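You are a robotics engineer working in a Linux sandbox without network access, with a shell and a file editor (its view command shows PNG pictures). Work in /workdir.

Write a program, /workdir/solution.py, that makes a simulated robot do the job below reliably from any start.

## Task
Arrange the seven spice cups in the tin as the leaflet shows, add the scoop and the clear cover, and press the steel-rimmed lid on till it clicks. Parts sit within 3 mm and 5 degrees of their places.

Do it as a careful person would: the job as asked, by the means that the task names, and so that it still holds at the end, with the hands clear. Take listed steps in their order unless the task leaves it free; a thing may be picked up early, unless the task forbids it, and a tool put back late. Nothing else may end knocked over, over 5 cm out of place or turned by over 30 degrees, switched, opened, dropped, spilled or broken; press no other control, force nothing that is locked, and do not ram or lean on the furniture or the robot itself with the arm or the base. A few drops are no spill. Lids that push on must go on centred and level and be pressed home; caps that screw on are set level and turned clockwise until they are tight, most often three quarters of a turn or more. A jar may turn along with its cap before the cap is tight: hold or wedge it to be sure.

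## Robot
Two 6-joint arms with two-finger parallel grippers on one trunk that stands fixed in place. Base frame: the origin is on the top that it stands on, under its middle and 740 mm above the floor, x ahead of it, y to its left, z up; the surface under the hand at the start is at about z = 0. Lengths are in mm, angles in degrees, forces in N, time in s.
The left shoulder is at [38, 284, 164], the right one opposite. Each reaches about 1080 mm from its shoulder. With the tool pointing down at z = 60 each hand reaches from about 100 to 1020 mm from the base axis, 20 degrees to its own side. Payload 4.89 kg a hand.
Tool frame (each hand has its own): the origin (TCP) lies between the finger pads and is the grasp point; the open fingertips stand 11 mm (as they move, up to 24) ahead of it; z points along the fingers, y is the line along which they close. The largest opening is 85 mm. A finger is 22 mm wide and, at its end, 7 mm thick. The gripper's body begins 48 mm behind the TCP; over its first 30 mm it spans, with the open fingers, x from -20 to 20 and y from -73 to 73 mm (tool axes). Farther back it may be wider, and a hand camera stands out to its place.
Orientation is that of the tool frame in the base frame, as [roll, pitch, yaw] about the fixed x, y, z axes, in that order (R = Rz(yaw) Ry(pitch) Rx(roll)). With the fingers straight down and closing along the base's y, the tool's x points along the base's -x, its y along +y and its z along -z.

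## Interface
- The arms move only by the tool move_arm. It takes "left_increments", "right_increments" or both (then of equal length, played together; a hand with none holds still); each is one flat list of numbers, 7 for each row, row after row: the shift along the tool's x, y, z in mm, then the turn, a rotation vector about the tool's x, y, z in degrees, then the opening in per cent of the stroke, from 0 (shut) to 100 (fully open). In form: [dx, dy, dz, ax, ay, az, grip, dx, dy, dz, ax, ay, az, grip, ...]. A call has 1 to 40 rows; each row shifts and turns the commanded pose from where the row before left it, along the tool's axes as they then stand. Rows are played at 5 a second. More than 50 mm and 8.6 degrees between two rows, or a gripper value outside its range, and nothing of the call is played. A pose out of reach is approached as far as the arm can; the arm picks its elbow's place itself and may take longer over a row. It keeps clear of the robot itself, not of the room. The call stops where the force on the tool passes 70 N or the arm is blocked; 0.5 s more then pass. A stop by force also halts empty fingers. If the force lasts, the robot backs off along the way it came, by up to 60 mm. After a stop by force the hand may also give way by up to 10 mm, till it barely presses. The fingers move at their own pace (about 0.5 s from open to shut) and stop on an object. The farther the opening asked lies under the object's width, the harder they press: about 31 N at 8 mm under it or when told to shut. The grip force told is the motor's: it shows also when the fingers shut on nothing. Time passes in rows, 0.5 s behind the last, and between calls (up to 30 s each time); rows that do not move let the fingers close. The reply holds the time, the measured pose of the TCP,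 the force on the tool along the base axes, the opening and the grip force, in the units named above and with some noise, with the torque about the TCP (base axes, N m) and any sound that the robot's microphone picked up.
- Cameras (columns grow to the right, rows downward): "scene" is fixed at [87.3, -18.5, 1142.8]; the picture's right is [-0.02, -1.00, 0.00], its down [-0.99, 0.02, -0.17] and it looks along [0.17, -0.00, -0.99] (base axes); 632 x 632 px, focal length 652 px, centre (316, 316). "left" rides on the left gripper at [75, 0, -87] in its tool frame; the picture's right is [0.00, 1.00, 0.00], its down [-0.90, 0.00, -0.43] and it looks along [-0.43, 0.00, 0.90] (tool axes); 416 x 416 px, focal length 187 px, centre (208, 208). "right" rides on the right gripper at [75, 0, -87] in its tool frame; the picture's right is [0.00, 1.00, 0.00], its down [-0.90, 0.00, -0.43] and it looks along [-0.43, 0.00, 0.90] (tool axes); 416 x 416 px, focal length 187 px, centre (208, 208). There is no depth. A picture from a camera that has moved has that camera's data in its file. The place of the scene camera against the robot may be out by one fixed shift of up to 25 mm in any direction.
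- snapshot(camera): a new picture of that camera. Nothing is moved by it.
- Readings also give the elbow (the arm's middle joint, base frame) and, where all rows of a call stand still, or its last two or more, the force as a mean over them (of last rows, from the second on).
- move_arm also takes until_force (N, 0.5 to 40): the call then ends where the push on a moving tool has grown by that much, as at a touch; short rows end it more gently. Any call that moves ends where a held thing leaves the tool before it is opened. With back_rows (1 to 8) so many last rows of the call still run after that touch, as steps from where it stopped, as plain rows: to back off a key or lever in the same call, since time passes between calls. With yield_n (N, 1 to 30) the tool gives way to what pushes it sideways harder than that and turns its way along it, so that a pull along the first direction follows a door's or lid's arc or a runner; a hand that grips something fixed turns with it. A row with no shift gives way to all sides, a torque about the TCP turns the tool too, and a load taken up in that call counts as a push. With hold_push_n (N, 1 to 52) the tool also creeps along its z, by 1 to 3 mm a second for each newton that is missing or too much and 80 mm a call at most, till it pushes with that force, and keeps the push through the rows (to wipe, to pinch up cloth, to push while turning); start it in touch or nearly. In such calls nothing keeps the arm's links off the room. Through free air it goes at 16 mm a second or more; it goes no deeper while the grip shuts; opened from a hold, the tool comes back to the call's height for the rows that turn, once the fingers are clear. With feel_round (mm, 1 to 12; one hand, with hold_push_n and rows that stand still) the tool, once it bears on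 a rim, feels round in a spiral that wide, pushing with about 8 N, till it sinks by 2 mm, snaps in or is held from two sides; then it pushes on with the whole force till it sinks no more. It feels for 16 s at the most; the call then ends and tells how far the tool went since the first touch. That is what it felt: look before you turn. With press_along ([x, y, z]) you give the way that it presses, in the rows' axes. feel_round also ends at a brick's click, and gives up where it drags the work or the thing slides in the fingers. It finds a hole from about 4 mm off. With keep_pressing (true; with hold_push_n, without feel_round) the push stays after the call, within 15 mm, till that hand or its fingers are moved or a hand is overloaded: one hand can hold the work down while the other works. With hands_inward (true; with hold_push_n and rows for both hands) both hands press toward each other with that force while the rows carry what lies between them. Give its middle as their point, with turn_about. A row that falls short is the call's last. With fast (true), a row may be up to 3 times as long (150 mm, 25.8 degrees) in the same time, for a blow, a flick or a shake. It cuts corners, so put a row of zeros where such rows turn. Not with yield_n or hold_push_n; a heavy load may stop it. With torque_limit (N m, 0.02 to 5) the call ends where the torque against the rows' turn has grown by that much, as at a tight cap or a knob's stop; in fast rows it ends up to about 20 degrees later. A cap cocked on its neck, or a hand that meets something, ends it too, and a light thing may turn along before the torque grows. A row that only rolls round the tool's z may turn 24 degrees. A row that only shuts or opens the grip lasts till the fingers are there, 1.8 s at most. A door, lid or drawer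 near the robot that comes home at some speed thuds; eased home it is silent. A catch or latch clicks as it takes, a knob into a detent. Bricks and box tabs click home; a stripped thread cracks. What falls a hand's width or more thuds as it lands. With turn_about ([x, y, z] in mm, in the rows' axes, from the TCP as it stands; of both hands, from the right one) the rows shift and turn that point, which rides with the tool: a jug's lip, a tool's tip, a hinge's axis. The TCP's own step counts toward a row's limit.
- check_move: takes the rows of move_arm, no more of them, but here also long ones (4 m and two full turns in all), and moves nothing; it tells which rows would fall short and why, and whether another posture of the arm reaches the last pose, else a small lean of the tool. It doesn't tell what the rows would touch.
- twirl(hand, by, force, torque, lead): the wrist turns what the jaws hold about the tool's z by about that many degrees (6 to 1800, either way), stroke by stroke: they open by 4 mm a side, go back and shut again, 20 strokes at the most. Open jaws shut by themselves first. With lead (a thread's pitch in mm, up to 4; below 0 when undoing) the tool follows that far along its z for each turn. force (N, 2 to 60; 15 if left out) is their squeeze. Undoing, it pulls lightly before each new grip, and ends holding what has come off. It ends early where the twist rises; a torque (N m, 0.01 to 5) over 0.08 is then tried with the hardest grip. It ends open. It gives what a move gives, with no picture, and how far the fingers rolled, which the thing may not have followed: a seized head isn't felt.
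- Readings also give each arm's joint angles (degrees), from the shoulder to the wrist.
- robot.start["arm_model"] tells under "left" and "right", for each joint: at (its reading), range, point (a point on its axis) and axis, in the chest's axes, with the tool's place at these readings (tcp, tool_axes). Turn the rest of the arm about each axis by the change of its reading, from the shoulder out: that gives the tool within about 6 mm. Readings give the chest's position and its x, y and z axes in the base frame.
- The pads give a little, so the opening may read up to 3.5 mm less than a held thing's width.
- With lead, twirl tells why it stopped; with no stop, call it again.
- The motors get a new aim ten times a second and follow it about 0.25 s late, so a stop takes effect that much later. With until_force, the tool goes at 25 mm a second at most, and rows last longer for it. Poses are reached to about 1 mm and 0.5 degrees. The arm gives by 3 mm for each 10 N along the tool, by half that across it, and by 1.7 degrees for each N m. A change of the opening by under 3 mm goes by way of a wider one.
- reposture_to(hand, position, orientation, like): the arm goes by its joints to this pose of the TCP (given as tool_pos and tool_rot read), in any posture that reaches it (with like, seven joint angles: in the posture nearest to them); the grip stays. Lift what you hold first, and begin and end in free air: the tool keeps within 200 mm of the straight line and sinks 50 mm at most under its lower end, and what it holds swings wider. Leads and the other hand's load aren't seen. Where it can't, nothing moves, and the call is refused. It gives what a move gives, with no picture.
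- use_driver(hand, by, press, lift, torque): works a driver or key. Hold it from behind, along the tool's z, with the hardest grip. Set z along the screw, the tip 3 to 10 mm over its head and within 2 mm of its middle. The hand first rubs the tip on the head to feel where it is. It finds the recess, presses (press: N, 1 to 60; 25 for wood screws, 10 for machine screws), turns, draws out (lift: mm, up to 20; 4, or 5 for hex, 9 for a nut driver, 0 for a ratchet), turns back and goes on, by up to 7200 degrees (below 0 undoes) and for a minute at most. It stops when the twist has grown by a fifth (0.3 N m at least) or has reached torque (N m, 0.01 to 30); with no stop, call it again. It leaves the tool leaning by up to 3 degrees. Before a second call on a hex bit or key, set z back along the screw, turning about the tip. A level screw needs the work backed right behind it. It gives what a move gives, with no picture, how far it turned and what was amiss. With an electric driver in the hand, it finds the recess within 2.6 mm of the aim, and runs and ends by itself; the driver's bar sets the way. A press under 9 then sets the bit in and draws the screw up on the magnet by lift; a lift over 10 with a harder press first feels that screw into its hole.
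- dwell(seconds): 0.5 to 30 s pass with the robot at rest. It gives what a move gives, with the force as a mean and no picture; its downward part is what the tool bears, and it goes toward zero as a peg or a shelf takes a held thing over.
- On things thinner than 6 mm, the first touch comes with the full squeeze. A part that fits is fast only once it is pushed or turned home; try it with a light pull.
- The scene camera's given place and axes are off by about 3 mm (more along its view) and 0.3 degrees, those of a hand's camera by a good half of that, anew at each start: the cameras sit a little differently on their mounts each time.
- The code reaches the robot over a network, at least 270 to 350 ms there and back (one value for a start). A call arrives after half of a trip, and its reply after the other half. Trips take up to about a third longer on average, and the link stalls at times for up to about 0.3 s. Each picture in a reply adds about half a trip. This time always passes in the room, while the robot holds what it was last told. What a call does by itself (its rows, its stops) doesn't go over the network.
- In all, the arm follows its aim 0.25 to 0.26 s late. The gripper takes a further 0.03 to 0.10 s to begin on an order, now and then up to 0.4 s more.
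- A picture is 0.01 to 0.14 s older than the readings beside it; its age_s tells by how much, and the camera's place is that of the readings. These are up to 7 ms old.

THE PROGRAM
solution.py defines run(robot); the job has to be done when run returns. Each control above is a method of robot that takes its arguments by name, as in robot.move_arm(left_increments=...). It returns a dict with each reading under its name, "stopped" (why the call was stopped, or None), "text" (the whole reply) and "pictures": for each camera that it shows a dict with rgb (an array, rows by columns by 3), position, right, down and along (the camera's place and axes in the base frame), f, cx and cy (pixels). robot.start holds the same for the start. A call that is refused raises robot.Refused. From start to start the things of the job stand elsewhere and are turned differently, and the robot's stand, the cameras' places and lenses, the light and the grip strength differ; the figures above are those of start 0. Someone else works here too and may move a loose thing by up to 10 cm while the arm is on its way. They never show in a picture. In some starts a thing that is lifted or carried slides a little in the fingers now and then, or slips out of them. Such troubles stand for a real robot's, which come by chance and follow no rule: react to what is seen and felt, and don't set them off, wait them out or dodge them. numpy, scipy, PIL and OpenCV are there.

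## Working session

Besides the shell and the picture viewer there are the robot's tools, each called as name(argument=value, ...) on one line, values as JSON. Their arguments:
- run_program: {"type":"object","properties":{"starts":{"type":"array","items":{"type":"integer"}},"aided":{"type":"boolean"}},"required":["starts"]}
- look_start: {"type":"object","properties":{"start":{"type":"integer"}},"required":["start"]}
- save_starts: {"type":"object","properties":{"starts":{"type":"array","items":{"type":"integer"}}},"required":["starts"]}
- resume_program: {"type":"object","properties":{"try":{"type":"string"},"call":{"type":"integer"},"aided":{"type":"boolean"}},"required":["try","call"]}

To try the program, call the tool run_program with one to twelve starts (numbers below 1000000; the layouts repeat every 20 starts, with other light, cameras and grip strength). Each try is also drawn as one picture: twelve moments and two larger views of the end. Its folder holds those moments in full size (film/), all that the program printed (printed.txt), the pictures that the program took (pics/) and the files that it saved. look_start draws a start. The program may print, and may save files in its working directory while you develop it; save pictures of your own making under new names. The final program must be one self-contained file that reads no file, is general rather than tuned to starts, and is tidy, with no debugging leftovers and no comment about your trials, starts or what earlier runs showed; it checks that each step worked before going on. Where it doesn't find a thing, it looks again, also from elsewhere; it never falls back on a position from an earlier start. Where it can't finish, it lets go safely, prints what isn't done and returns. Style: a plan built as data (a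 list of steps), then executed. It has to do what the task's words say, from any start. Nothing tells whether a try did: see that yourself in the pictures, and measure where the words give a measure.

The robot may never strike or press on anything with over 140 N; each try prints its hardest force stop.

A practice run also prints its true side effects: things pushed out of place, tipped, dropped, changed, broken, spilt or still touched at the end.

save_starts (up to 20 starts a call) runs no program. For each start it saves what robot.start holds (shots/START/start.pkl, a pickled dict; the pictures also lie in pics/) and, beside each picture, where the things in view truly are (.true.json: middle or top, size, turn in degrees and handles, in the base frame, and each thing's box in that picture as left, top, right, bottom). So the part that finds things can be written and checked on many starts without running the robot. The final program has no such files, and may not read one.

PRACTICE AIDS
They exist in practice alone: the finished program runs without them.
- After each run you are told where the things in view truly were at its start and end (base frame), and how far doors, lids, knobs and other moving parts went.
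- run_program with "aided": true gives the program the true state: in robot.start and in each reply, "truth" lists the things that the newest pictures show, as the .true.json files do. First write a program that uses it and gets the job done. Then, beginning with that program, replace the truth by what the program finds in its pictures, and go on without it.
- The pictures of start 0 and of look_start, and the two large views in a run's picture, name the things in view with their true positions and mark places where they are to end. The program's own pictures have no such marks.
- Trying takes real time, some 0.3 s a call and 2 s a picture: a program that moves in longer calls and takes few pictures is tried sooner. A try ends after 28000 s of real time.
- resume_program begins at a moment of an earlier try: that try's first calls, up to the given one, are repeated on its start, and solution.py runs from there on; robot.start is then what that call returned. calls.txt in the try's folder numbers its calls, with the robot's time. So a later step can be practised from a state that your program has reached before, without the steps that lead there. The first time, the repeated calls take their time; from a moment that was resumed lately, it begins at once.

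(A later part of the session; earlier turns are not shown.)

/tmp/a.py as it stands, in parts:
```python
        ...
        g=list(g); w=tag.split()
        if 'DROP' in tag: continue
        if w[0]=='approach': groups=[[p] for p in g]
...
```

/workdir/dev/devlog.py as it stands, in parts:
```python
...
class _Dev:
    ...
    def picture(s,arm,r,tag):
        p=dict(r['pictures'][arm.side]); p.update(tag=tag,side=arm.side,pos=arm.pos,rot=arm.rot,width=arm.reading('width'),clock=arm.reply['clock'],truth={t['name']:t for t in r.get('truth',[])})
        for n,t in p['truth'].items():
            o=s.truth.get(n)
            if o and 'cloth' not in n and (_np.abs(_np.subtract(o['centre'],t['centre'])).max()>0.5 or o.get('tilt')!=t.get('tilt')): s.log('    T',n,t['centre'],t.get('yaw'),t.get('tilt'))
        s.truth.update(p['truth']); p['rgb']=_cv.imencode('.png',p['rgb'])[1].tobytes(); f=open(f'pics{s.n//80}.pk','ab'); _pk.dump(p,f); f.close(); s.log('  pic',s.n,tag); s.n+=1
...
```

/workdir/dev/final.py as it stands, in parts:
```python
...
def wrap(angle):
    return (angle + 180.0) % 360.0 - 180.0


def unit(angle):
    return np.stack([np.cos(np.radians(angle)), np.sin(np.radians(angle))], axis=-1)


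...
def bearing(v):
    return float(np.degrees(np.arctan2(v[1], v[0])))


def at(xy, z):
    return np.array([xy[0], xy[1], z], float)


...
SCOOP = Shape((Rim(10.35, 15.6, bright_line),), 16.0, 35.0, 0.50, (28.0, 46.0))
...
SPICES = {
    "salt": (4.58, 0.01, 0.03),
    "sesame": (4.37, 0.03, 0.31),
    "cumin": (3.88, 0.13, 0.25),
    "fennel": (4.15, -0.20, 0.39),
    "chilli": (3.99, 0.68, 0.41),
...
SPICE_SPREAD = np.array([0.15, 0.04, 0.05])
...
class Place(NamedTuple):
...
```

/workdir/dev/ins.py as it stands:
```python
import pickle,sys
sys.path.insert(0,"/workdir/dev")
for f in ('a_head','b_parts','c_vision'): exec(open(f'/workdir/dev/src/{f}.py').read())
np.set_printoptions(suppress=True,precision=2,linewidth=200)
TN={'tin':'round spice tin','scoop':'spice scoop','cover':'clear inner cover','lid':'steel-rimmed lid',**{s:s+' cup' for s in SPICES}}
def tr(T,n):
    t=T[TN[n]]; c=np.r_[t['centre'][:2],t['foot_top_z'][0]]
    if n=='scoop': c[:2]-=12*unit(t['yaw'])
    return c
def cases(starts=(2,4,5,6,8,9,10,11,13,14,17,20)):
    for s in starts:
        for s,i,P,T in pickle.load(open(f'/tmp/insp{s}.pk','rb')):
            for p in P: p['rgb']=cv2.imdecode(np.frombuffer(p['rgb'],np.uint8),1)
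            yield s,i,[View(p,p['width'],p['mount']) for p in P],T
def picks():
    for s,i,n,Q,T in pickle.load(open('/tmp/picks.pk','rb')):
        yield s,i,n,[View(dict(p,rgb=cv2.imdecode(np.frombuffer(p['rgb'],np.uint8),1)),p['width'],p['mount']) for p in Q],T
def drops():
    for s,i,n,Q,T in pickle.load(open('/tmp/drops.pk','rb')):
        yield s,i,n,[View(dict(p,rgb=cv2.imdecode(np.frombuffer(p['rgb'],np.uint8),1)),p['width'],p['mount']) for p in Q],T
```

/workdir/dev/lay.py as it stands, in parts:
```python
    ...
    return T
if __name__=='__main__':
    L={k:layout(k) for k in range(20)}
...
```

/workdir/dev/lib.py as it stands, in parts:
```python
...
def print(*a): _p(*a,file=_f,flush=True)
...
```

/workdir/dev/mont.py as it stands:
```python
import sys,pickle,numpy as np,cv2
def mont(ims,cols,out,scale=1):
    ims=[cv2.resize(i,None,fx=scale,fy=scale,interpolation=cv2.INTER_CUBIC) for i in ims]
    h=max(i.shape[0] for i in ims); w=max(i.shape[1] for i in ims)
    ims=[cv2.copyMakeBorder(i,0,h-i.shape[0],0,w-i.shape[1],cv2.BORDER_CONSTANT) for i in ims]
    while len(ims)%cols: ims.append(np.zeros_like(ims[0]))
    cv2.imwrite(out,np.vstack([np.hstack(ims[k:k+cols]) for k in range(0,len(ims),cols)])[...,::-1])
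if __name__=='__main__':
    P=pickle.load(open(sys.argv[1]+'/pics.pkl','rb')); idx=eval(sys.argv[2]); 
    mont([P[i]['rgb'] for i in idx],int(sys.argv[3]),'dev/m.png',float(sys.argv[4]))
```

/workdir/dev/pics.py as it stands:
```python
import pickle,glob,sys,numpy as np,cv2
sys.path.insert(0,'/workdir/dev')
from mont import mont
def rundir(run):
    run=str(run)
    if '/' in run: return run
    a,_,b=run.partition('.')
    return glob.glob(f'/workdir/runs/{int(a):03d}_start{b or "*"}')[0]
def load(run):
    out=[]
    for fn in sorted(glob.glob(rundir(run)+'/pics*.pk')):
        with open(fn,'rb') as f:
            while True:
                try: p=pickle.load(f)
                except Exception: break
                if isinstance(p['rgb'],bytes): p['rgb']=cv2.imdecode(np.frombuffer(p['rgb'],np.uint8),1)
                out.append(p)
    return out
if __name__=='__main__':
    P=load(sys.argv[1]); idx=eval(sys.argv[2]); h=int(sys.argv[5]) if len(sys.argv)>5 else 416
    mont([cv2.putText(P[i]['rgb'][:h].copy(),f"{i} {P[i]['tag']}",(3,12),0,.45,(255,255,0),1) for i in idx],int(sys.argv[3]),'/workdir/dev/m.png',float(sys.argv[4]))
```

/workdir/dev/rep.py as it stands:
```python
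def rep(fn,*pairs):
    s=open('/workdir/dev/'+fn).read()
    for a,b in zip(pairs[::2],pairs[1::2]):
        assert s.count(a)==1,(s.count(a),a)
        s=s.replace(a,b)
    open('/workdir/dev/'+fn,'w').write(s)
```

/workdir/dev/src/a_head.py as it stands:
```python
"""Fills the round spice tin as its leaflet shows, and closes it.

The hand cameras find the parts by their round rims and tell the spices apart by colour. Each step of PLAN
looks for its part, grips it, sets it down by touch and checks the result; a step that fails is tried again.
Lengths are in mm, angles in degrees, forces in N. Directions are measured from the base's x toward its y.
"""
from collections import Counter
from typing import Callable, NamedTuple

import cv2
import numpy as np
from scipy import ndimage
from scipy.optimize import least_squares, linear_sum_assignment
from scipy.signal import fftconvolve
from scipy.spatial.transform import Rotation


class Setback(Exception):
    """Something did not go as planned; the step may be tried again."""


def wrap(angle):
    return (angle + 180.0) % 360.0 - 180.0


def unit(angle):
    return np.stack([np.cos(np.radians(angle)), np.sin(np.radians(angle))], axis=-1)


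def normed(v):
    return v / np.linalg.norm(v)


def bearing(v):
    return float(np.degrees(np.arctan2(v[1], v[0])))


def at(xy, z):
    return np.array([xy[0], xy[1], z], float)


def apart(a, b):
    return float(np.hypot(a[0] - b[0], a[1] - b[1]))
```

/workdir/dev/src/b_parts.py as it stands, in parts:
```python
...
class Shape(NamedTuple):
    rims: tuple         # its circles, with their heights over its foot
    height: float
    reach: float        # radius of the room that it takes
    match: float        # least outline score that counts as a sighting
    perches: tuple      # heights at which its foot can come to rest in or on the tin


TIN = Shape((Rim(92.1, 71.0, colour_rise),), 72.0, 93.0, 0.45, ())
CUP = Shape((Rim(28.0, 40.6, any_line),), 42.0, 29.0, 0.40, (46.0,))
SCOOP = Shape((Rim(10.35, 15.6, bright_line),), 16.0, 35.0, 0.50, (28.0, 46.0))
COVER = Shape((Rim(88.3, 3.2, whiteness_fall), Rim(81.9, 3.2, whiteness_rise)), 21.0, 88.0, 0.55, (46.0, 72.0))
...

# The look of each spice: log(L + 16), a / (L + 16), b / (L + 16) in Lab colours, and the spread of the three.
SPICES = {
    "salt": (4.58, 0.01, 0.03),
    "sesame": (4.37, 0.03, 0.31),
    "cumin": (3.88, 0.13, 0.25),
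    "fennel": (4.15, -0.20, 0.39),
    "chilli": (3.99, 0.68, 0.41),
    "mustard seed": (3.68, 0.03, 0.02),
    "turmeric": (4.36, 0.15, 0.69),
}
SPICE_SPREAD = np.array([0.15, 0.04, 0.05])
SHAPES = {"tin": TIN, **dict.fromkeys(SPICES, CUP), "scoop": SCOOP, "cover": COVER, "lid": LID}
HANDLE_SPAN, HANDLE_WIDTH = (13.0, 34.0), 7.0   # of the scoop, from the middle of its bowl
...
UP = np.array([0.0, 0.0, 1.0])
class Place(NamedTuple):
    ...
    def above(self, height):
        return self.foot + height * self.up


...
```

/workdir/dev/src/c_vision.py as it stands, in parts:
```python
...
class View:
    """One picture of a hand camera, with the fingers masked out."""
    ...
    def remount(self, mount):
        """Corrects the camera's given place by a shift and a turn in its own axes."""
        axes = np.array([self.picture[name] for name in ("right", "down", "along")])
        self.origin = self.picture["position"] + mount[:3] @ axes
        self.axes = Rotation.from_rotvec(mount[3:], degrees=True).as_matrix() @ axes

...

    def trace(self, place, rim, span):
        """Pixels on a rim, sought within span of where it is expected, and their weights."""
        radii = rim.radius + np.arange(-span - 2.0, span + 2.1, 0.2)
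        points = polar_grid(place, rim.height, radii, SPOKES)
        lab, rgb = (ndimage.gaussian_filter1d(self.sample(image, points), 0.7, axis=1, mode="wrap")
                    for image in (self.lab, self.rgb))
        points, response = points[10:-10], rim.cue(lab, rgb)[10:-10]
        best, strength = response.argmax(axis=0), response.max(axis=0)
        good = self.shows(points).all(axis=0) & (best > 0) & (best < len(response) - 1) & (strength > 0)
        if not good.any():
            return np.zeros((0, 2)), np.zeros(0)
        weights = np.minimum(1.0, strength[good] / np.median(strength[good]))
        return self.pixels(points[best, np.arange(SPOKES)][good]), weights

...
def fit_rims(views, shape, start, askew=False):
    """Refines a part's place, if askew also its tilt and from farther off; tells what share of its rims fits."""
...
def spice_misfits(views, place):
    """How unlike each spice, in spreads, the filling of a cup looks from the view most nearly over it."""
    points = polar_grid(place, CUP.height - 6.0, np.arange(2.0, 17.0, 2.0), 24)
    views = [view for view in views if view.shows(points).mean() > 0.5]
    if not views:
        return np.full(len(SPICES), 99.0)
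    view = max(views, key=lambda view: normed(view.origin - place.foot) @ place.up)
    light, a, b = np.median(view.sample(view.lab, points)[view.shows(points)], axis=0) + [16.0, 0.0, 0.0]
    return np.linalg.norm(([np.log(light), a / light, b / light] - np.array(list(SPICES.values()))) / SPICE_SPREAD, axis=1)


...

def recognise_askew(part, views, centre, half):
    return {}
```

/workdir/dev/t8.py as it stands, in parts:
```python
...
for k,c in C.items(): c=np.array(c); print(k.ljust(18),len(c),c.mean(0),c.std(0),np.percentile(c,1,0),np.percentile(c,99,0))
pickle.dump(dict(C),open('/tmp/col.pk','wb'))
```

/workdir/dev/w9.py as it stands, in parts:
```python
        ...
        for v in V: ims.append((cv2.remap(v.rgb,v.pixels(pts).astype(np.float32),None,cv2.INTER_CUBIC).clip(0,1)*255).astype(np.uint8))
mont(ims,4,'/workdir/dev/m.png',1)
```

```bash
cd /workdir/dev; cat > /tmp/b.py <<'E'
exec(open('/workdir/dev/ins.py').read())
rows=pickle.load(open('/tmp/col.pk','rb'))
im=np.full((560,1200,3),255,np.uint8); cols=[(128,128,128),(0,170,220),(20,60,130),(0,160,0),(0,0,255),(0,0,0),(255,0,0)]
for k,d,t,x in rows:
    L=x[0]+16
    cv2.circle(im,(int(170+500*x[1]/L),int(500-600*x[2]/L)),1,cols[k],-1)
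    cv2.circle(im,(int(620+400*(np.log(L)-3.3)),int(500-600*x[2]/L)),1,cols[k],-1)
for k,(n,v) in enumerate(SPICES.items()):
    cv2.putText(im,n,(int(170+500*v[1])+25,int(500-600*v[2])),0,.5,cols[k]); cv2.putText(im,n,(int(620+400*(v[0]-3.3)),int(500-600*v[2])-35),0,.5,cols[k])
cv2.imwrite('/workdir/dev/m.png',im)
for k,n in enumerate(SPICES):
    X=np.array([r[3] for r in rows if r[0]==k]); L=X[:,0]+16; F=np.c_[np.log(L),X[:,1]/L,X[:,2]/L]
    print(n,len(F),F.mean(0),F.std(0).round(3).tolist(),F.min(0),F.max(0))
E
python3 /tmp/b.py
```

```text
salt 433 [4.62 0.   0.02] [0.1550000011920929, 0.014999999664723873, 0.03500000014901161] [ 3.98 -0.03 -0.05] [4.75 0.06 0.1 ]
sesame 408 [4.44 0.03 0.29] [0.11400000005960464, 0.02800000086426735, 0.06300000101327896] [ 4.06 -0.07 -0.  ] [4.75 0.11 0.38]
cumin 381 [4.03 0.13 0.25] [0.10000000149011612, 0.039000000804662704, 0.06700000166893005] [ 3.73 -0.01 -0.02] [4.69 0.22 0.34]
fennel 343 [ 4.29 -0.19  0.38] [0.09000000357627869, 0.03700000047683716, 0.07100000232458115] [ 3.98 -0.25 -0.01] [ 4.73 -0.01  0.44]
chilli 295 [4.12 0.63 0.39] [0.13099999725818634, 0.1720000058412552, 0.10999999940395355] [ 3.84  0.04 -0.01] [4.68 0.75 0.5 ]
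mustard seed 257 [3.83 0.02 0.02] [0.2160000056028366, 0.019999999552965164, 0.0430000014603138] [ 3.41 -0.03 -0.07] [4.68 0.09 0.1 ]
turmeric 243 [4.45 0.11 0.62] [0.1120000034570694, 0.06700000166893005, 0.16099999845027924] [ 4.18 -0.14  0.08] [4.73 0.24 0.74]
```

View /workdir/dev/m.png

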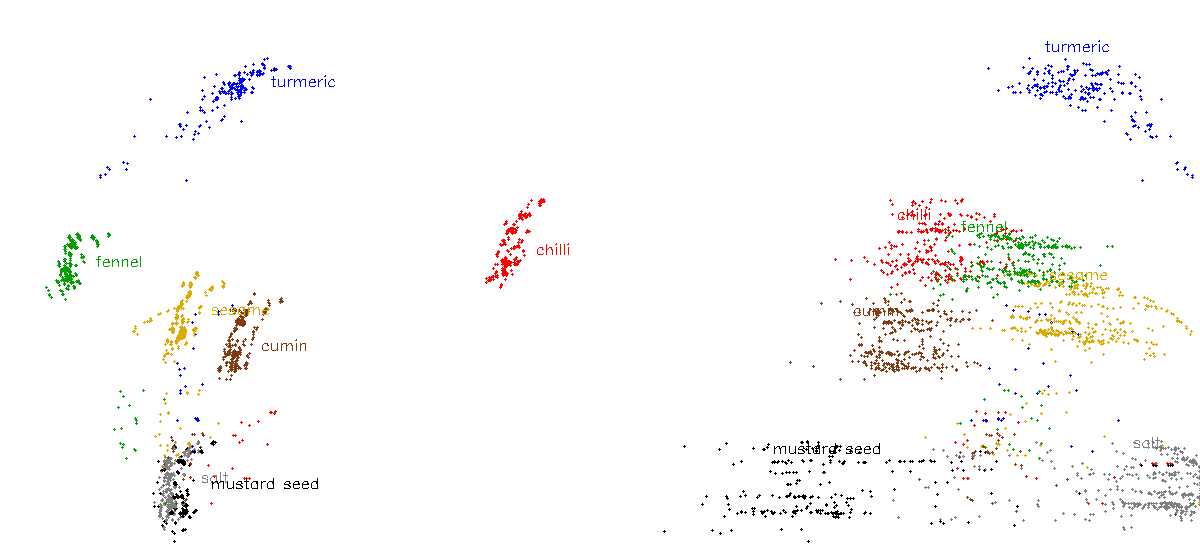

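```bash
cd /workdir/dev; sed -i "s/        if 'DROP' in tag: continue/        if 'DROP' in tag or apart(tr(g[-1]['T'],'tin'),tr(g[-1]['T'],'cover') if TN['cover'] in g[-1]['T'] else [9e9,0])<150: continue/; /^import matplotlib/,\$d" /tmp/a.py; python3 /tmp/a.py; cat > /tmp/b.py <<'E'
exec(open('/workdir/dev/ins.py').read())
rows=pickle.load(open('/tmp/col.pk','rb'))
X=np.array([r[3] for r in rows],float); L=X[:,0]+16; F=np.c_[np.log(L),X[:,1]/L,X[:,2]/L]; K=np.array([r[0] for r in rows]); tag=np.array([r[2] for r in rows])
print(set(tag))
for k,n in enumerate(SPICES):
    f=F[K==k]; q=np.percentile(f[:,0],[0,25,85,100]); print(n,len(f),f[f[:,0]<=q[1]].mean(0),f[f[:,0]>=q[2]].mean(0),q, 'tour',np.percentile(F[(K==k)&(tag=='vietou'),0],[0,50,100]))
def ev(S):
    S=np.array(S); M=np.linalg.norm((F[:,None,None]-S[None])/SPICE_SPREAD,axis=3).min(axis=2); own=M[np.arange(len(K)),K]; M2=M.copy(); M2[np.arange(len(K)),K]=99
    for k,n in enumerate(SPICES):
        g=(M2.min(1)-own)[K==k]; print(f'{n:12}',np.percentile(own[K==k],[50,95,100]),np.percentile(g,[0,1,5,50]))
ev([[v] for v in SPICES.values()])
ev([[(4.40,.01,.03),(4.70,0,.02)],[(4.35,.04,.30),(4.62,0,.29)],[(3.87,.14,.26),(4.10,.14,.26)],[(4.17,-.2,.39),(4.40,-.19,.39)],[(3.98,.68,.41),(4.22,.68,.41)],[(3.6,.03,.02),(3.92,.02,.03)],[(4.38,.15,.69),(4.68,-.06,.57)]])
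E
python3 /tmp/b.py
```

```text
{np.str_('vietou'), np.str_('apppic'), np.str_('cirins')}
salt 404 [4.52 0.01 0.01] [ 4.75 -0.    0.01] [4.27 4.61 4.75 4.75] tour [4.47 4.66 4.75]
sesame 379 [4.32 0.04 0.31] [ 4.63 -0.    0.29] [4.06 4.37 4.56 4.73] tour [4.4  4.53 4.66]
cumin 352 [3.92 0.14 0.26] [4.14 0.13 0.26] [3.73 3.96 4.09 4.29] tour [3.9  4.   4.16]
fennel 322 [ 4.17 -0.2   0.39] [ 4.42 -0.2   0.4 ] [3.98 4.23 4.38 4.53] tour [4.16 4.29 4.5 ]
chilli 266 [3.99 0.68 0.41] [4.23 0.68 0.43] [3.84 4.03 4.17 4.3 ] tour [3.95 4.15 4.28]
mustard seed 228 [3.63 0.03 0.01] [3.96 0.02 0.04] [3.41 3.71 3.87 4.09] tour [3.64 3.79 3.91]
turmeric 214 [4.34 0.16 0.7 ] [4.64 0.   0.61] [4.22 4.38 4.58 4.73] tour [4.38 4.48 4.65]
salt         [1.11 1.62 2.26] [1.9  2.6  3.46 5.32]
sesame       [1.08 2.3  4.76] [-1.43  1.68  2.09  3.51]
cumin        [1.31 2.46 6.8 ] [-4.64  0.69  1.18  2.52]
fennel       [1.25 2.1  2.62] [2.42 2.51 3.06 4.77]
chilli       [1.14 2.33 2.7 ] [11.11 11.45 11.69 13.07]
mustard seed [1.21 2.37 2.88] [0.49 0.68 1.22 3.9 ]
turmeric     [1.11 4.62 8.24] [-3.14 -2.69  1.8   7.24]
salt         [0.76 1.49 2.14] [1.4  1.77 2.54 4.2 ]
sesame       [0.93 1.83 4.46] [-2.12  0.93  1.63  2.82]
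cumin        [0.94 1.76 6.65] [-5.43  1.34  1.61  2.57]
fennel       [0.78 1.48 2.26] [1.95 2.14 2.82 4.77]
chilli       [0.92 2.25 2.5 ] [10.88 11.11 11.51 13.05]
mustard seed [1.09 1.74 2.43] [0.89 1.05 1.41 3.04]
turmeric     [0.99 2.6  3.08] [1.77 2.25 3.73 7.35]
```

```bash
cd /workdir/dev; cat > /tmp/c.py <<'E'
exec(open('/workdir/dev/ins.py').read())
from pics import load
from mont import mont
import glob
ims=[]
for d in sorted(glob.glob('/workdir/runs/02[056]_*')):
    P=load(d); T={}
    for i,p in enumerate(P):
        T.update(p['truth'])
        if not(p['tag'].startswith('last_look') and p['tag'].endswith('scoop')): continue
        yaw=bearing(p['rot'][:,1])-90
        if abs(wrap(yaw+90))>20: continue
        v=View(p,p['width'],p['mount']); f=tr(T,'scoop')
        e=p['pos']-at(22*unit(yaw),16+24-5.5)
        pl,sh=max((fit_rims([v],SCOOP,Place(e+at(a*unit(yaw),-b))) for a in(-3,0,3) for b in (0,3)),key=lambda r:r[1])
        print(d[-11:],i,'fit-exp',pl.foot-e,'true-exp',f-e,round(sh,2),pl.heading,T[TN['scoop']]['yaw'],T[TN['scoop']]['tilt'])
        ims.append(p['rgb'][110:270,128:288])
mont(ims,7,'/workdir/dev/m.png',1.1)
E
python3 /tmp/c.py
```

```text
020_start10 176 fit-exp [-0.06  6.63  1.14] true-exp [0.46 1.7  0.7 ] 0.62 224.0 -90.0 1
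020_start13 174 fit-exp [-0.59  4.48 -1.63] true-exp [-0.08 -1.2   0.2 ] 0.64 221.5 -90.0 1
020_start14 82 fit-exp [0.17 6.02 1.43] true-exp [ 0.16 -0.7   1.6 ] 0.59 222.5 -90.0 0
020_start17 81 fit-exp [-0.67  5.87 -1.34] true-exp [-0.08 -0.2   0.3 ] 0.63 223.0 -90.0 0
/020_start2 92 fit-exp [ 0.89 -2.65 -4.78] true-exp [ 0.88 -0.5  -1.5 ] 0.58 217.5 -90.0 1
/020_start4 96 fit-exp [ 0.64  0.83 -0.4 ] true-exp [0.24 1.9  0.2 ] 0.62 319.5 -90.0 0
/020_start5 166 fit-exp [0.55 5.05 0.6 ] true-exp [-0.34 -1.    1.6 ] 0.54 222.5 -90.0 0
026_start11 101 fit-exp [-1.29  3.65 -2.84] true-exp [ 0.2 -1.2 -0.4] 0.62 224.0 -90.0 0
026_start11 118 fit-exp [-0.7   4.84 -1.42] true-exp [-0.06 -0.4  -0.6 ] 0.64 224.0 -89.0 0
026_start14 88 fit-exp [ 0.2  -0.49 -1.64] true-exp [ 0.44 -0.6  -0.8 ] 0.62 214.5 -90.0 1
026_start16 119 fit-exp [-0.31 -2.03 -1.91] true-exp [-0.16 -0.5   0.3 ] 0.59 212.5 -90.0 1
026_start16 136 fit-exp [-0.81 -1.99 -1.3 ] true-exp [ 0.05 -0.2   0.2 ] 0.61 214.0 -90.0 1
026_start16 153 fit-exp [-0.45 -2.32 -2.28] true-exp [-0.29 -0.3  -0.7 ] 0.59 213.0 -90.0 1
026_start16 170 fit-exp [-0.36 -1.3  -1.36] true-exp [-0.08  0.2   0.5 ] 0.6 215.0 -90.0 1
026_start17 103 fit-exp [-0.15  4.99 -2.18] true-exp [-0.06 -0.5  -1.2 ] 0.67 233.0 -90.0 1
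/026_start2 114 fit-exp [-0.18 -3.51 -5.99] true-exp [-0.02 -1.6  -2.6 ] 0.59 217.0 -90.0 2
/026_start2 167 fit-exp [ 0.4   0.07 -3.53] true-exp [ 0.18  0.2  -0.6 ] 0.59 216.5 -90.0 0
/026_start3 86 fit-exp [-0.86  5.61 -2.03] true-exp [-0.31 -0.1  -0.9 ] 0.67 232.5 -91.0 0
/026_start4 92 fit-exp [ 0.77  6.16 -0.74] true-exp [-0.04  0.9   0.1 ] 0.68 312.5 -90.0 1
/026_start5 106 fit-exp [0.95 5.36 1.67] true-exp [ 0.02 -1.2   1.6 ] 0.59 223.5 -90.0 1
/026_start9 95 fit-exp [-0.34  5.83  1.84] true-exp [-0.02 -0.1  -0.4 ] 0.61 222.0 -90.0 1
/026_start9 112 fit-exp [-0.42  5.75  1.26] true-exp [ 0.22  0.1  -0.1 ] 0.61 222.0 -90.0 1
```

View /workdir/dev/m.png

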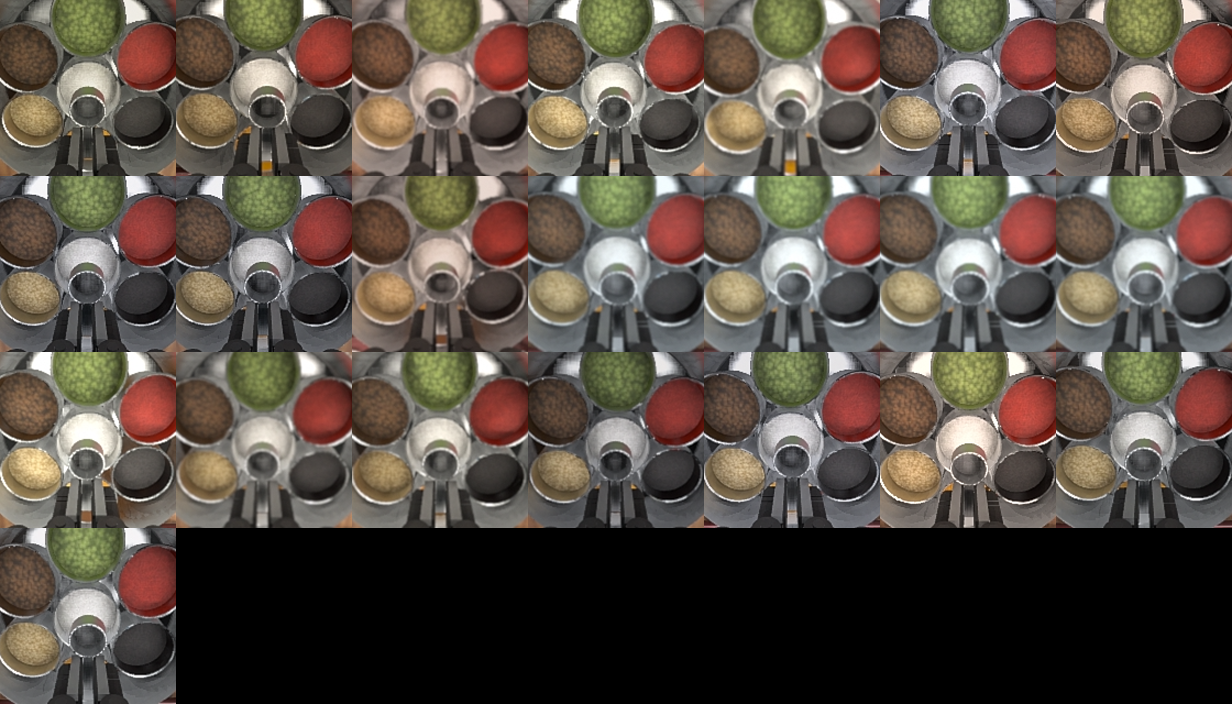

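```bash
cd /workdir/dev; cp -r src old/src_026; python3 - <<'E'
from rep import rep
rep('src/b_parts.py','''# The look of each spice: log(L + 16), a / (L + 16), b / (L + 16) in Lab colours, and the spread of the three.
SPICES = {
    "salt": (4.58, 0.01, 0.03),
    "sesame": (4.37, 0.03, 0.31),
    "cumin": (3.88, 0.13, 0.25),
    "fennel": (4.15, -0.20, 0.39),
    "chilli": (3.99, 0.68, 0.41),
    "mustard seed": (3.68, 0.03, 0.02),
    "turmeric": (4.36, 0.15, 0.69),
}''','''# Each spice in dim and in bright light, as log(L + 16), a / (L + 16), b / (L + 16) of its Lab colour.
SPICES = {
    "salt": ((4.40, 0.01, 0.03), (4.70, 0.00, 0.02)),
    "sesame": ((4.35, 0.04, 0.30), (4.62, 0.00, 0.29)),
    "cumin": ((3.87, 0.14, 0.26), (4.10, 0.14, 0.26)),
    "fennel": ((4.17, -0.20, 0.39), (4.40, -0.19, 0.39)),
    "chilli": ((3.98, 0.68, 0.41), (4.22, 0.68, 0.41)),
    "mustard seed": ((3.60, 0.03, 0.02), (3.92, 0.02, 0.03)),
    "turmeric": ((4.38, 0.15, 0.69), (4.68, -0.06, 0.57)),
}''')
rep('src/c_vision.py','''    return np.linalg.norm(([np.log(light), a / light, b / light] - np.array(list(SPICES.values()))) / SPICE_SPREAD, axis=1)''',
'''    offsets = [np.log(light), a / light, b / light] - np.array(list(SPICES.values()))
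    return np.linalg.norm(offsets / SPICE_SPREAD, axis=2).min(axis=1)''')
E
cat > ask.py <<'E'
exec(open('/workdir/dev/ins.py').read())
import time
def edge_field(view,blur):
    gy,gx=np.gradient(view.lab,axis=(0,1))
    xx,yy,xy=(cv2.GaussianBlur(g.sum(axis=2),(0,0),0.7) for g in (gx*gx,gy*gy,gx*gy))
    f=np.dstack([xx-yy,2*xy])/(xx+yy+NOISE**2)[...,None]*view.clear[...,None]
    if blur: f=cv2.GaussianBlur(f,(0,0),blur)
    return np.dstack([f,view.clear]).astype(np.float32)
NOISE=3.0
def outline(shape,away,over,n):
    """segments in the part's frame (x toward camera): mid, step, visible"""
    angles=(np.arange(n)+.5)*360/n; c,s=unit(angles).T.astype(np.float32); out=[]
    circles=[(r.radius,r.height) for r in shape.rims]
    if shape is CUP: circles+=[(29.,0.),(26.4,24.)]
    for r,z in circles:
        mid=np.stack([r*c,r*s,0*c+z],1); step=np.stack([-s,c,0*c],1)*(2*np.pi*r/n)
        if shape is not CUP: vis=np.ones((len(away),n),bool)
        elif z==24:
            t=((42-z)/np.maximum(over-z,1e-3))[:,None]
            vis=(t<1)&((r*c+t*(away[:,None]-r*c))**2+(r*s*(1-t))**2<r*r)
        else: vis=(c*away[:,None]>r)|((over>z) if z else (over<0))[:,None]
        out.append((mid,step,vis))
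    if shape is CUP:
        m=n//4; z=(np.arange(m)+.5)*42/m
        for side in(-29,29): out.append((np.stack([0*z+3,0*z+side,z],1),np.tile([0,0,42/m],(m,1)),np.repeat((away>29)[:,None],m,1)))
    return [np.concatenate(x,axis=a).astype(np.float32) for x,a in zip(zip(*out),(0,0,1))]
def scores(views,fields,shape,feet,ups,n):
    tot=np.zeros(len(feet)); wt=np.zeros(len(feet))
    for view,field in zip(views,fields):
        for a in range(0,len(feet),4000):
            foot=((feet[a:a+4000]-view.origin)@view.axes.T).astype(np.float32); up=(ups[a:a+4000]@view.axes.T).astype(np.float32)
            over=-(foot*up).sum(1); rad=-foot-over[:,None]*up; away=np.linalg.norm(rad,axis=1); e1=rad/away[:,None]
            A=np.stack([e1,np.cross(up,e1),up],2).transpose(1,0,2)   # 3,N,3
            mid,step,vis=outline(shape,away,over,n)
            x,y,z=foot.T[...,None]+A@mid.T; dx,dy,dz=A@step.T
            z=np.maximum(z,1); x/=z; y/=z; dx-=x*dz; dy-=y*dz
            f=cv2.remap(field,x*np.float32(view.f)+np.float32(view.centre[0]),y*np.float32(view.f)+np.float32(view.centre[1]),cv2.INTER_LINEAR)
            L=np.sqrt(dx*dx+dy*dy)+1e-3
            tot[a:a+4000]+=(vis*(f[...,0]*(dy*dy-dx*dx)-f[...,1]*2*dx*dy)/L).sum(1); wt[a:a+4000]+=(vis*L*f[...,2]).sum(1)
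    return tot/(wt+PRIOR*len(views)*2*np.pi*shape.rims[0].radius*2)
PRIOR=.15
def nrm(v): return v/np.linalg.norm(v,axis=-1,keepdims=True)
def search(views,shape,centre,half,taken,N=300000,sched=((2.5,5,10),(2,4,8),(1.5,3,6),(1,2,4),(.7,1.2,2.5),(0,.7,1.5),(0,.4,1)),keep=3000,seed=0):
    rng=np.random.default_rng(seed); H=shape.height/2 if shape is CUP else shape.rims[0].height; R=shape.rims[0].radius
    mids=at(centre,0)+rng.uniform((-half,-half,0),(half,half,100),(N,3))
    uz=rng.uniform(-.1 if shape is CUP else .8,1,N); ups=np.c_[unit(rng.uniform(0,360,N))*np.sqrt(1-uz*uz)[:,None],uz]
    if shape is CUP: mids[:,2]=20+.75*mids[:,2]
    for k,(blur,dp,da) in enumerate(sched):
        if k:
            mids=np.r_[mids,np.repeat(mids,9,0)+rng.normal(0,dp*.6,(9*len(mids),3))*[1,1,1.5]]
            ups=np.r_[ups,nrm(np.repeat(ups,9,0)+rng.normal(0,np.radians(da*.6)*min(1,40/R),(9*len(ups),3)))]
        ok=mids[:,2]-H*np.abs(ups[:,2])-R*np.hypot(*ups[:,:2].T)>-4
        for t in taken: ok&=np.linalg.norm(mids-t-21*UP,axis=1)>38
        mids,ups=mids[ok],ups[ok]
        s=scores(views,[edge_field(v,blur) for v in views],shape,mids-H*ups,ups,(12 if k<2 else 24)*(1 if shape is CUP else 2))
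        o=np.argsort(-s); cell=np.round(np.c_[mids[o]/(1.5*dp),ups[o]/np.radians(1.5*da)]).astype(int)
        first=np.sort(np.unique(cell[:40000],axis=0,return_index=True)[1])[:max(100,int(keep*.6**k))]
        o=o[first]; mids,ups,s=mids[o],ups[o],s[o]
    return mids,ups,s
if __name__=='__main__':
    par=int(sys.argv[1]); kinds=sys.argv[2]
    for k,(s,i,n,V,T) in enumerate(drops()):
        sh=SHAPES[n]
        if k%2!=par or sh is SCOOP or (sh is CUP)!=(kinds=='cup'): continue
        t=T[TN[n]]; c=np.array(t['centre']); centre=np.mean([v.picture['position'] for v in V],0); centre=V[1].picture['position']
        centre=np.mean([p for p in [v.origin+v.axes.T@np.array([0,0,0]) for v in V]],0)
        taken=[np.array(T[TN[m]]['centre'])-21*UP for m in SPICES if m!=n and TN[m] in T] if sh is CUP else []
        t0=time.time(); m,u,sc=search(V,sh,c[:2]+np.random.default_rng(k).uniform(-60,60,2),110,taken)
        cen=m+(0 if sh is CUP else sh.height/2-sh.rims[0].height)*u
        far=np.linalg.norm(cen-c,axis=1)>12
        print(k,n[:5],'t',t['tilt'],'|',round(Place(m[0],0,u[0]).tilt),(cen[0]-c).round(1),round(sc[0],2),'near',round(np.r_[sc[~far],0].max(),2),'far',round(np.r_[sc[far],0].max(),2),f'{time.time()-t0:.0f}s',flush=True)
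E
export OMP_NUM_THREADS=1; (python3 ask.py 0 cup > /tmp/o0 2>&1 & python3 ask.py 1 cup > /tmp/o1 2>&1; wait); sort -n /tmp/o0 /tmp/o1
```

```text
0 cumin t 90 | 92 [ 0.  -0.4 -3.7] 0.52 near 0.52 far 0.0 3s
1 fenne t 14 | 10 [-0.7  0.2 -1.7] 0.6 near 0.6 far 0.0 3s
2 turme t 52 | 53 [-0.4  0.7 -2.3] 0.57 near 0.57 far 0.0 3s
5 salt t 64 | 50 [136.7  77.4  28.3] 0.48 near 0.0 far 0.48 3s
6 chill t 0 | 1 [ 0.5 -0.8  2.7] 0.71 near 0.71 far 0.0 3s
7 turme t 7 | 6 [-0.5 -0.7  2.3] 0.61 near 0.61 far 0.0 3s
10 cumin t 0 | 3 [ 1.5 -1.   7.7] 0.56 near 0.56 far 0.0 3s
11 fenne t 21 | 23 [ 1.  -2.4 -0.1] 0.52 near 0.52 far 0.0 3s
12 chill t 90 | 55 [ 90.3 131.6  27.7] 0.43 near 0.42 far 0.43 3s
14 salt t 90 | 49 [ 52.5 -55.5  47.8] 0.42 near 0.0 far 0.42 3s
15 cumin t 90 | 91 [-0.   0.  -0.8] 0.55 near 0.55 far 0.0 3s
16 fenne t 22 | 19 [ 1.5 -1.   0.4] 0.57 near 0.57 far 0.0 3s
17 chill t 90 | 91 [ 1.7  1.2 -0.6] 0.51 near 0.51 far 0.0 3s
18 musta t 90 | 93 [-0.1 -0.4 -1.4] 0.43 near 0.43 far 0.0 3s
19 turme t 87 | 96 [-0.4 -1.4 -2. ] 0.44 near 0.44 far 0.0 3s
23 salt t 0 | 1 [ 0.1 -1.6  5.1] 0.61 near 0.61 far 0.0 3s
24 fenne t 90 | 90 [ 1.2 -0.3 -1.1] 0.51 near 0.51 far 0.0 3s
25 musta t 35 | 36 [-0.7  0.3 -1.8] 0.58 near 0.58 far 0.0 3s
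26 turme t 90 | 93 [ 1.6 -0.5 -2.8] 0.4 near 0.4 far 0.0 3s
30 salt t 69 | 69 [0.9 0.6 0.8] 0.45 near 0.45 far 0.0 5s
31 sesam t 0 | 1 [ 0.2 -0.4  4.3] 0.64 near 0.64 far 0.0 4s
32 turme t 52 | 56 [ 0.7  0.2 -0.9] 0.62 near 0.62 far 0.0 4s
35 fenne t 89 | 88 [ 1.1 -2.  -1.5] 0.51 near 0.51 far 0.0 4s
36 chill t 90 | 91 [ 1.  -0.6 -3.3] 0.47 near 0.47 far 0.0 4s
37 turme t 46 | 46 [ 0.4 -0.7 -1.8] 0.6 near 0.6 far 0.0 3s
41 salt t 90 | 91 [-2.1  0.1  0.2] 0.58 near 0.58 far 0.0 5s
42 fenne t 90 | 87 [-0.1  3.2 -0.3] 0.44 near 0.44 far 0.0 4s
43 chill t 31 | 31 [ 0.6  1.  -0.7] 0.61 near 0.61 far 0.0 4s
44 musta t 65 | 61 [ 0.8  0.4 -1.9] 0.36 near 0.36 far 0.0 3s
45 turme t 51 | 53 [-0.5 -0.4 -1.1] 0.57 near 0.57 far 0.0 3s
48 salt t 0 | 5 [-2.1  0.7  1. ] 0.64 near 0.64 far 0.0 3s
49 sesam t 0 | 3 [ 0.  -1.1  5.6] 0.63 near 0.63 far 0.0 4s
50 cumin t 0 | 2 [ 0.8 -1.1 -0.2] 0.57 near 0.57 far 0.0 3s
51 musta t 90 | 84 [-1.5  1.8 -2.2] 0.45 near 0.45 far 0.0 3s
55 salt t 0 | 3 [-0.8 -0.3  4.5] 0.67 near 0.67 far 0.0 3s
56 sesam t 0 | 3 [-0.5 -0.   2.1] 0.65 near 0.65 far 0.0 4s
57 fenne t 14 | 8 [-0.5  0.5  0.2] 0.55 near 0.55 far 0.0 3s
58 chill t 52 | 54 [-0.8 -0.5 -3. ] 0.59 near 0.59 far 0.0 3s
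62 sesam t 0 | 5 [-0.7 -0.3  8.2] 0.5 near 0.5 far 0.0 3s
63 fenne t 12 | 13 [-0.4  0.8  2.8] 0.56 near 0.56 far 0.0 4s
66 salt t 90 | 90 [ 0.6 -0.6 -1.8] 0.49 near 0.49 far 0.0 3s
67 cumin t 90 | 91 [ 1.4  0.2 -4.1] 0.48 near 0.48 far 0.0 3s
68 fenne t 81 | 99 [ 0.3  0.3 -0.7] 0.5 near 0.5 far 0.0 3s
69 musta t 20 | 17 [ 0.   0.8 -3.2] 0.58 near 0.58 far 0.0 3s
```

```bash
cd /workdir/dev; sed -i "s/^        cen=m+/        if sh is not CUP:\n            pl,share=fit_rims(V,sh,Place(m[0]-sh.rims[0].height*u[0],0,u[0]),True); print(k,'   fit',round(pl.tilt,1),(pl.above(sh.height\/2)-c).round(1),round(share,2),end=' ')\n        cen=m+/" ask.py; export OMP_NUM_THREADS=1; (python3 ask.py 0 lid > /tmp/o0 2>&1 & python3 ask.py 1 lid > /tmp/o1 2>&1; wait); sort -n /tmp/o0 /tmp/o1
```

```text
4    fit 21.5 [-0.9  0.6  0.4] 0.72 4 lid t 21 | 23 [-1.4  0.3 -0.2] 0.64 near 0.64 far 0.0 3s
9    fit 2.0 [-0.9 -0.1  0.6] 0.77 9 lid t 2 | 2 [-0.9 -0.6 -0.2] 0.66 near 0.66 far 0.0 3s
13    fit 22.3 [ 0.9 -0.5  0.4] 0.74 13 lid t 22 | 22 [ 1.6 -1.2 -0.7] 0.6 near 0.6 far 0.0 3s
21    fit 24.3 [ 1.  -0.7 -0. ] 0.85 21 cover t 24 | 24 [ 0.4 -0.8 -1.3] 0.74 near 0.74 far 0.0 3s
22    fit 22.1 [ 0.7 -1.2 -0.4] 0.75 22 lid t 22 | 23 [ 0.5 -1.3 -2.4] 0.58 near 0.58 far 0.0 3s
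28    fit 0.5 [-0.7  0.2 -0.2] 0.7 28 cover t 0 | 2 [ 0.2 -0.6 -0.6] 0.71 near 0.71 far 0.0 3s
29    fit 31.4 [0.1 0.1 0.1] 0.64 29 lid t 31 | 32 [ 0.4 -0.  -1.6] 0.52 near 0.52 far 0.0 3s
34    fit 23.2 [-0.9 -0.9  0.1] 0.75 34 lid t 23 | 24 [-1.4 -0.7 -2.1] 0.62 near 0.62 far 0.0 3s
39    fit 5.6 [-0.2 -0.9 -0.2] 0.84 39 cover t 6 | 7 [-1.4 -0.6  0.6] 0.76 near 0.76 far 0.0 3s
40    fit 20.8 [ 0.2  0.6 -0.1] 0.71 40 lid t 21 | 21 [ 0.1  0.9 -0.9] 0.59 near 0.59 far 0.0 3s
46    fit 23.2 [ 0.2  0.4 -0.6] 0.82 46 cover t 23 | 23 [-0.3  0.9 -0.3] 0.69 near 0.69 far 0.0 3s
47    fit 12.8 [-1.2 -0.1  0.8] 0.73 47 lid t 13 | 13 [-0.6 -0.5 -1.6] 0.63 near 0.63 far 0.0 3s
53    fit 24.2 [ 0.1 -0.5  0. ] 0.71 53 cover t 25 | 24 [ 0.7 -0.6  1.2] 0.72 near 0.72 far 0.0 3s
54    fit 11.8 [-0.4  0.1  0.1] 0.78 54 lid t 12 | 13 [-0.7  0.  -0.2] 0.64 near 0.64 far 0.0 3s
60    fit 0.2 [ 0.5  0.8 -0.2] 0.82 60 cover t 0 | 2 [ 0.7  0.1 -0.5] 0.72 near 0.72 far 0.0 3s
61    fit 24.0 [ 0.1  0.2 -0.6] 0.71 61 lid t 24 | 24 [ 0.   0.4 -1. ] 0.64 near 0.64 far 0.0 3s
65    fit 7.7 [-0.6 -0.  -0.1] 0.59 65 lid t 8 | 7 [-0.2  0.3 -1.5] 0.71 near 0.71 far 0.0 3s
71    fit 4.0 [-1.5 -0.1 -0.6] 0.8 71 cover t 4 | 5 [-1.4 -0.1 -0.3] 0.78 near 0.78 far 0.0 3s
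72    fit 20.9 [ 0.6  0.3 -0.8] 0.56 72 lid t 21 | 21 [ 1.3  0.3 -1.7] 0.64 near 0.64 far 0.0 3s
```

```bash
cd /workdir/dev; python3 - <<'E'
from rep import rep
rep('src/a_head.py','''    return v / np.linalg.norm(v)''','''    return v / np.linalg.norm(v, axis=-1, keepdims=True)''')
rep('src/b_parts.py','''    perches: tuple      # heights at which its foot can come to rest in or on the tin
''','''    perches: tuple      # heights at which its foot can come to rest in or on the tin
    bottom: float = 0.0     # of a hollow part: the height of what is seen inside
''','''0.40, (46.0,))''','''0.40, (46.0,), 24.0)''','''0.50, (28.0, 46.0))''','''0.50, (28.0, 46.0), 1.5)''')
rep('src/c_vision.py','''def recognise_askew(part, views, centre, half):
    return {}
''','''def outline(shape, away, over, count):
    """A part's outline in pieces, for eyes at (away, 0, over) in its axes: middles, runs, and which are in sight."""
    cos, sin = unit((np.arange(count) + 0.5) * 360.0 / count).T
    radius, facing = shape.rims[0].radius, cos * away > shape.rims[0].radius
    circles = [(rim.radius, rim.height, facing | (over > rim.height)) for rim in shape.rims]
    pieces = []
    if shape.bottom:
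        share = (shape.height - shape.bottom) / np.maximum(over - shape.bottom, 1e-3)
        at_mouth = np.hypot((1.0 - share) * radius * cos + share * away, (1.0 - share) * radius * sin)
        circles += [(radius + 0.8, 0.0, facing | (over < 0.0)), (0.94 * radius, shape.bottom, (share < 1.0) & (at_mouth < radius))]
        for side in (-radius - 0.8, radius + 0.8):
            pieces.append(line((0.1 * radius, side, 0.0), (0.1 * radius, side, shape.height), away > radius, count // 4))
    for r, z, seen in circles:
        pieces.append((np.column_stack([r * cos, r * sin, np.full(count, z)]),
                       np.column_stack([-sin, cos, np.zeros(count)]) * 2.0 * np.pi * r / count, seen.T))
    return pieces


def line(start, end, seen, count):
    points = np.linspace(start, end, 2 * count + 1)
    return points[1::2], np.diff(points[::2], axis=0), np.repeat(seen, count, axis=1).T


def outline_scores(views, fields, shape, feet, frames, count):
    """How well a part's outline matches the edges in some views, for many feet and frames (axes in columns)."""
    total, weight = 0.0, 1.9 * shape.rims[0].radius * len(views)
    for view, field in zip(views, fields):
        foot, own = ((feet - view.origin) @ view.axes.T).astype(np.float32), (view.axes @ frames).astype(np.float32)
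        up = own[..., 2]
        over = -np.sum(foot * up, axis=1, keepdims=True)
        away = np.linalg.norm(foot + over * up, axis=1, keepdims=True)
        toward = -(foot + over * up) / away
        groups = [(np.dstack([toward, np.cross(up, toward), up]), outline(shape, away, over, count))]
        if shape is SCOOP:
            groups.append((own, [line(*[(end, side * HANDLE_WIDTH, shape.height - 1.0) for end in HANDLE_SPAN],
                                      away > 0.0, count // 3) for side in (-0.5, 0.5)]))
        for axes, pieces in groups:
            middles, runs, seen = (np.concatenate(part, dtype=np.float32).T for part in zip(*pieces))
            (x, y, z), (dx, dy, dz) = np.moveaxis(foot[..., None] + axes @ middles, 1, 0), np.moveaxis(axes @ runs, 1, 0)
            x, y = x / z, y / z
            dx, dy = dx - x * dz, dy - y * dz
            edges = cv2.remap(field, (np.dstack([x, y]) * view.f + view.centre).astype(np.float32), None, cv2.INTER_LINEAR)
            length = np.hypot(dx, dy) + 1e-3
            total += np.sum(seen * (edges[..., 0] * (dy * dy - dx * dx) - edges[..., 1] * 2.0 * dx * dy) / length, axis=1)
            weight += np.sum(seen * edges[..., 2] * length, axis=1)
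    return total / weight


def recognise_askew(shape, views, centre, half, taken):
    """The place and tilt at which a part's outline matches best, and that match: random guesses, bred round the best."""
    random, radius = np.random.default_rng(len(views)), shape.rims[0].radius
    pivot = shape.height / 2.0 if shape.bottom else shape.rims[0].height
    count = int(200_000 + 30.0 * half ** 2 * (3.0 if shape is SCOOP else 1.0))
    middles = at(centre, 0.0) + random.uniform((-half, -half, 0.0), (half, half, 55.0 if shape is SCOOP else 100.0), (count, 3))
    angles = random.uniform((0.0, -0.1 if shape.bottom else 0.8, 0.0), (2.0 * np.pi, 1.0, 2.0 * np.pi), (count, 3))
    angles[:, 1] = np.arccos(angles[:, 1])
    frames = Rotation.from_euler("ZYZ", angles).as_matrix()
    for stage, spread in enumerate(min(1.0, radius / 18.0) * np.array([3.0, 2.4, 1.8, 1.2, 0.7, 0.4, 0.25])):
        turn = spread / np.clip(radius, 20.0, 70.0)
        if stage:
            jitter = random.normal(size=(10 * len(middles), 6)) * (np.arange(10 * len(middles)) % 10 > 0)[:, None]
            middles = np.repeat(middles, 10, axis=0) + jitter[:, :3] * spread * [1.0, 1.0, 1.5]
            frames = Rotation.from_rotvec(jitter[:, 3:] * turn).as_matrix() @ np.repeat(frames, 10, axis=0)
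        ups = frames[..., 2]
        free = middles[:, 2] - pivot * np.abs(ups[:, 2]) - radius * np.hypot(ups[:, 0], ups[:, 1]) > -4.0
        for foot in taken:
            free &= np.linalg.norm(middles - foot - CUP.height / 2.0 * UP, axis=1) > min(38.0, 1.4 * radius)
        middles, frames, ups = middles[free], frames[free], ups[free]
        fields = [view.edge_field(0.8 * spread) for view in views]
        pieces = (12 if stage < 2 else 24) * (1 if shape.bottom else 2)
        scores = np.concatenate([outline_scores(views, fields, shape, (middles[k:k + 4000] - pivot * ups[k:k + 4000]),
                                                frames[k:k + 4000], pieces) for k in range(0, len(middles), 4000)])
        order = np.argsort(-scores)[:50_000]
        cells = np.round(np.column_stack([middles[order] / spread, ups[order] / turn]) / 2.5)
        order = order[np.sort(np.unique(cells, axis=0, return_index=True)[1])[:int(6000 * 0.55 ** stage)]]
        middles, frames, scores = middles[order], frames[order], scores[order]
    return Place(middles[0] - pivot * frames[0, :, 2], bearing(frames[0, :, 0]), frames[0, :, 2]), scores[0]
''',
'''    def trace(self, place, rim, span):''','''    def edge_field(self, blur):
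        """The directions of the picture's edges as doubled angles (cosine, sine), and where it is clear."""
        gy, gx = np.gradient(self.lab, axis=(0, 1))
        xx, yy, xy = (cv2.GaussianBlur(g.sum(axis=2), (0, 0), 0.7) for g in (gx * gx, gy * gy, gx * gy))
        edges = np.dstack([xx - yy, 2.0 * xy]) * (self.clear / (xx + yy + 9.0))[..., None]
        return np.dstack([cv2.GaussianBlur(edges, (0, 0), blur), self.clear])

    def trace(self, place, rim, span):''')
E
cat > ask2.py <<'E'
exec(open('/workdir/dev/ins.py').read())
import time
par=int(sys.argv[1]); kinds=sys.argv[2]
for k,(s,i,n,V,T) in enumerate(drops()):
    sh=SHAPES[n]; t=T[TN[n]]; c=np.array(t['centre'])
    if k%2!=par or {CUP:'c',SCOOP:'s'}.get(sh,'l') not in kinds: continue
    taken=[np.array(T[TN[m]]['centre'])-21*UP for m in SPICES if m!=n and TN[m] in T] if sh.bottom else []
    centre=np.mean([v.origin for v in V],0)
    t0=time.time(); p,sc=recognise_askew(sh,V,centre,180,taken); cen=p.above(sh.height/2); d=np.linalg.norm(cen-c)
    bad=abs(d-(12 if sh is SCOOP else 0))>6
    if bad or sh is SCOOP: print(k,n[:5],'t',t['tilt'],'|',round(p.tilt),(cen-c).round(1),round(sc,2),'off',round(apart(c,centre)),'BAD' if bad else '',f'{time.time()-t0:.0f}s',flush=True)
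    else: print(f'{k}:{round(p.tilt)-t["tilt"]}/{sc:.2f}',end=' ',file=sys.stderr)
E
export OMP_NUM_THREADS=1; (python3 ask2.py 0 cs > /tmp/o0 2>/tmp/e0 & python3 ask2.py 1 cs > /tmp/o1 2>/tmp/e1; wait); sort -n /tmp/o0 /tmp/o1; cat /tmp/e0 /tmp/e1
```

```text
Still running in the background as job /tmp/bash_jobs.1000/76b3ecb12dbe (pid 5108).
```

```bash
sort -n /tmp/o0 /tmp/o1; cat /tmp/e0 /tmp/e1; free -m | head -2
```

```text
3 scoop t 0 | 5 [-9.6  9.5  2.8] 0.58 off 25  51s
5 salt t 64 | 16 [145.4  85.1  10.1] 0.48 off 43 BAD 15s
8 scoop t 90 | 91 [12.6 -1.9  5.9] 0.49 off 132  50s
10 cumin t 0 | 4 [ 1.4 -2.1  6.1] 0.57 off 19 BAD 15s
12 chill t 90 | 53 [ 87.9 130.   31.8] 0.45 off 38 BAD 15s
14 salt t 90 | 53 [ 59.9 130.7  31.4] 0.46 off 106 BAD 15s
18 musta t 90 | 36 [116.5 212.8  58.4] 0.54 off 39 BAD 15s
20 scoop t 90 | 85 [12.3  2.6  6.1] 0.53 off 68  51s
27 scoop t 0 | 3 [ 4.4 13.1  3.9] 0.6 off 21  52s
30 salt t 69 | 39 [102.3  36.9  25.9] 0.48 off 25 BAD 17s
33 scoop t 90 | 96 [151.8 222.2  28.4] 0.52 off 92 BAD 54s
36 chill t 90 | 55 [153.4 144.1  47.9] 0.47 off 53 BAD 16s
38 scoop t 0 | 10 [ -1.6 -14.5   6.8] 0.49 off 103  60s
44 musta t 65 | 57 [108.9 147.3  39. ] 0.49 off 77 BAD 23s
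52 scoop t 93 | 84 [-36.3 159.1 -18.7] 0.45 off 20 BAD 54s
59 scoop t 90 | 102 [-96.  154.7  -0.3] 0.46 off 14 BAD 52s
62 sesam t 0 | 40 [167.8 107.8  78.1] 0.54 off 9 BAD 15s
64 scoop t 90 | 88 [-13.1  -2.1   3. ] 0.56 off 91  53s
1:-4/0.60 7:2/0.61 11:1/0.52 15:1/0.55 17:-1/0.49 19:8/0.45 23:2/0.62 25:2/0.59 31:2/0.64 35:-1/0.53 37:0/0.60 41:2/0.58 43:0/0.61 45:2/0.57 49:3/0.62 51:-3/0.46 55:0/0.67 57:-7/0.55 63:1/0.56 67:1/0.49 69:-4/0.58                total        used        free      shared  buff/cache   available
Mem:            3987         698        3217          13         305        3288
```

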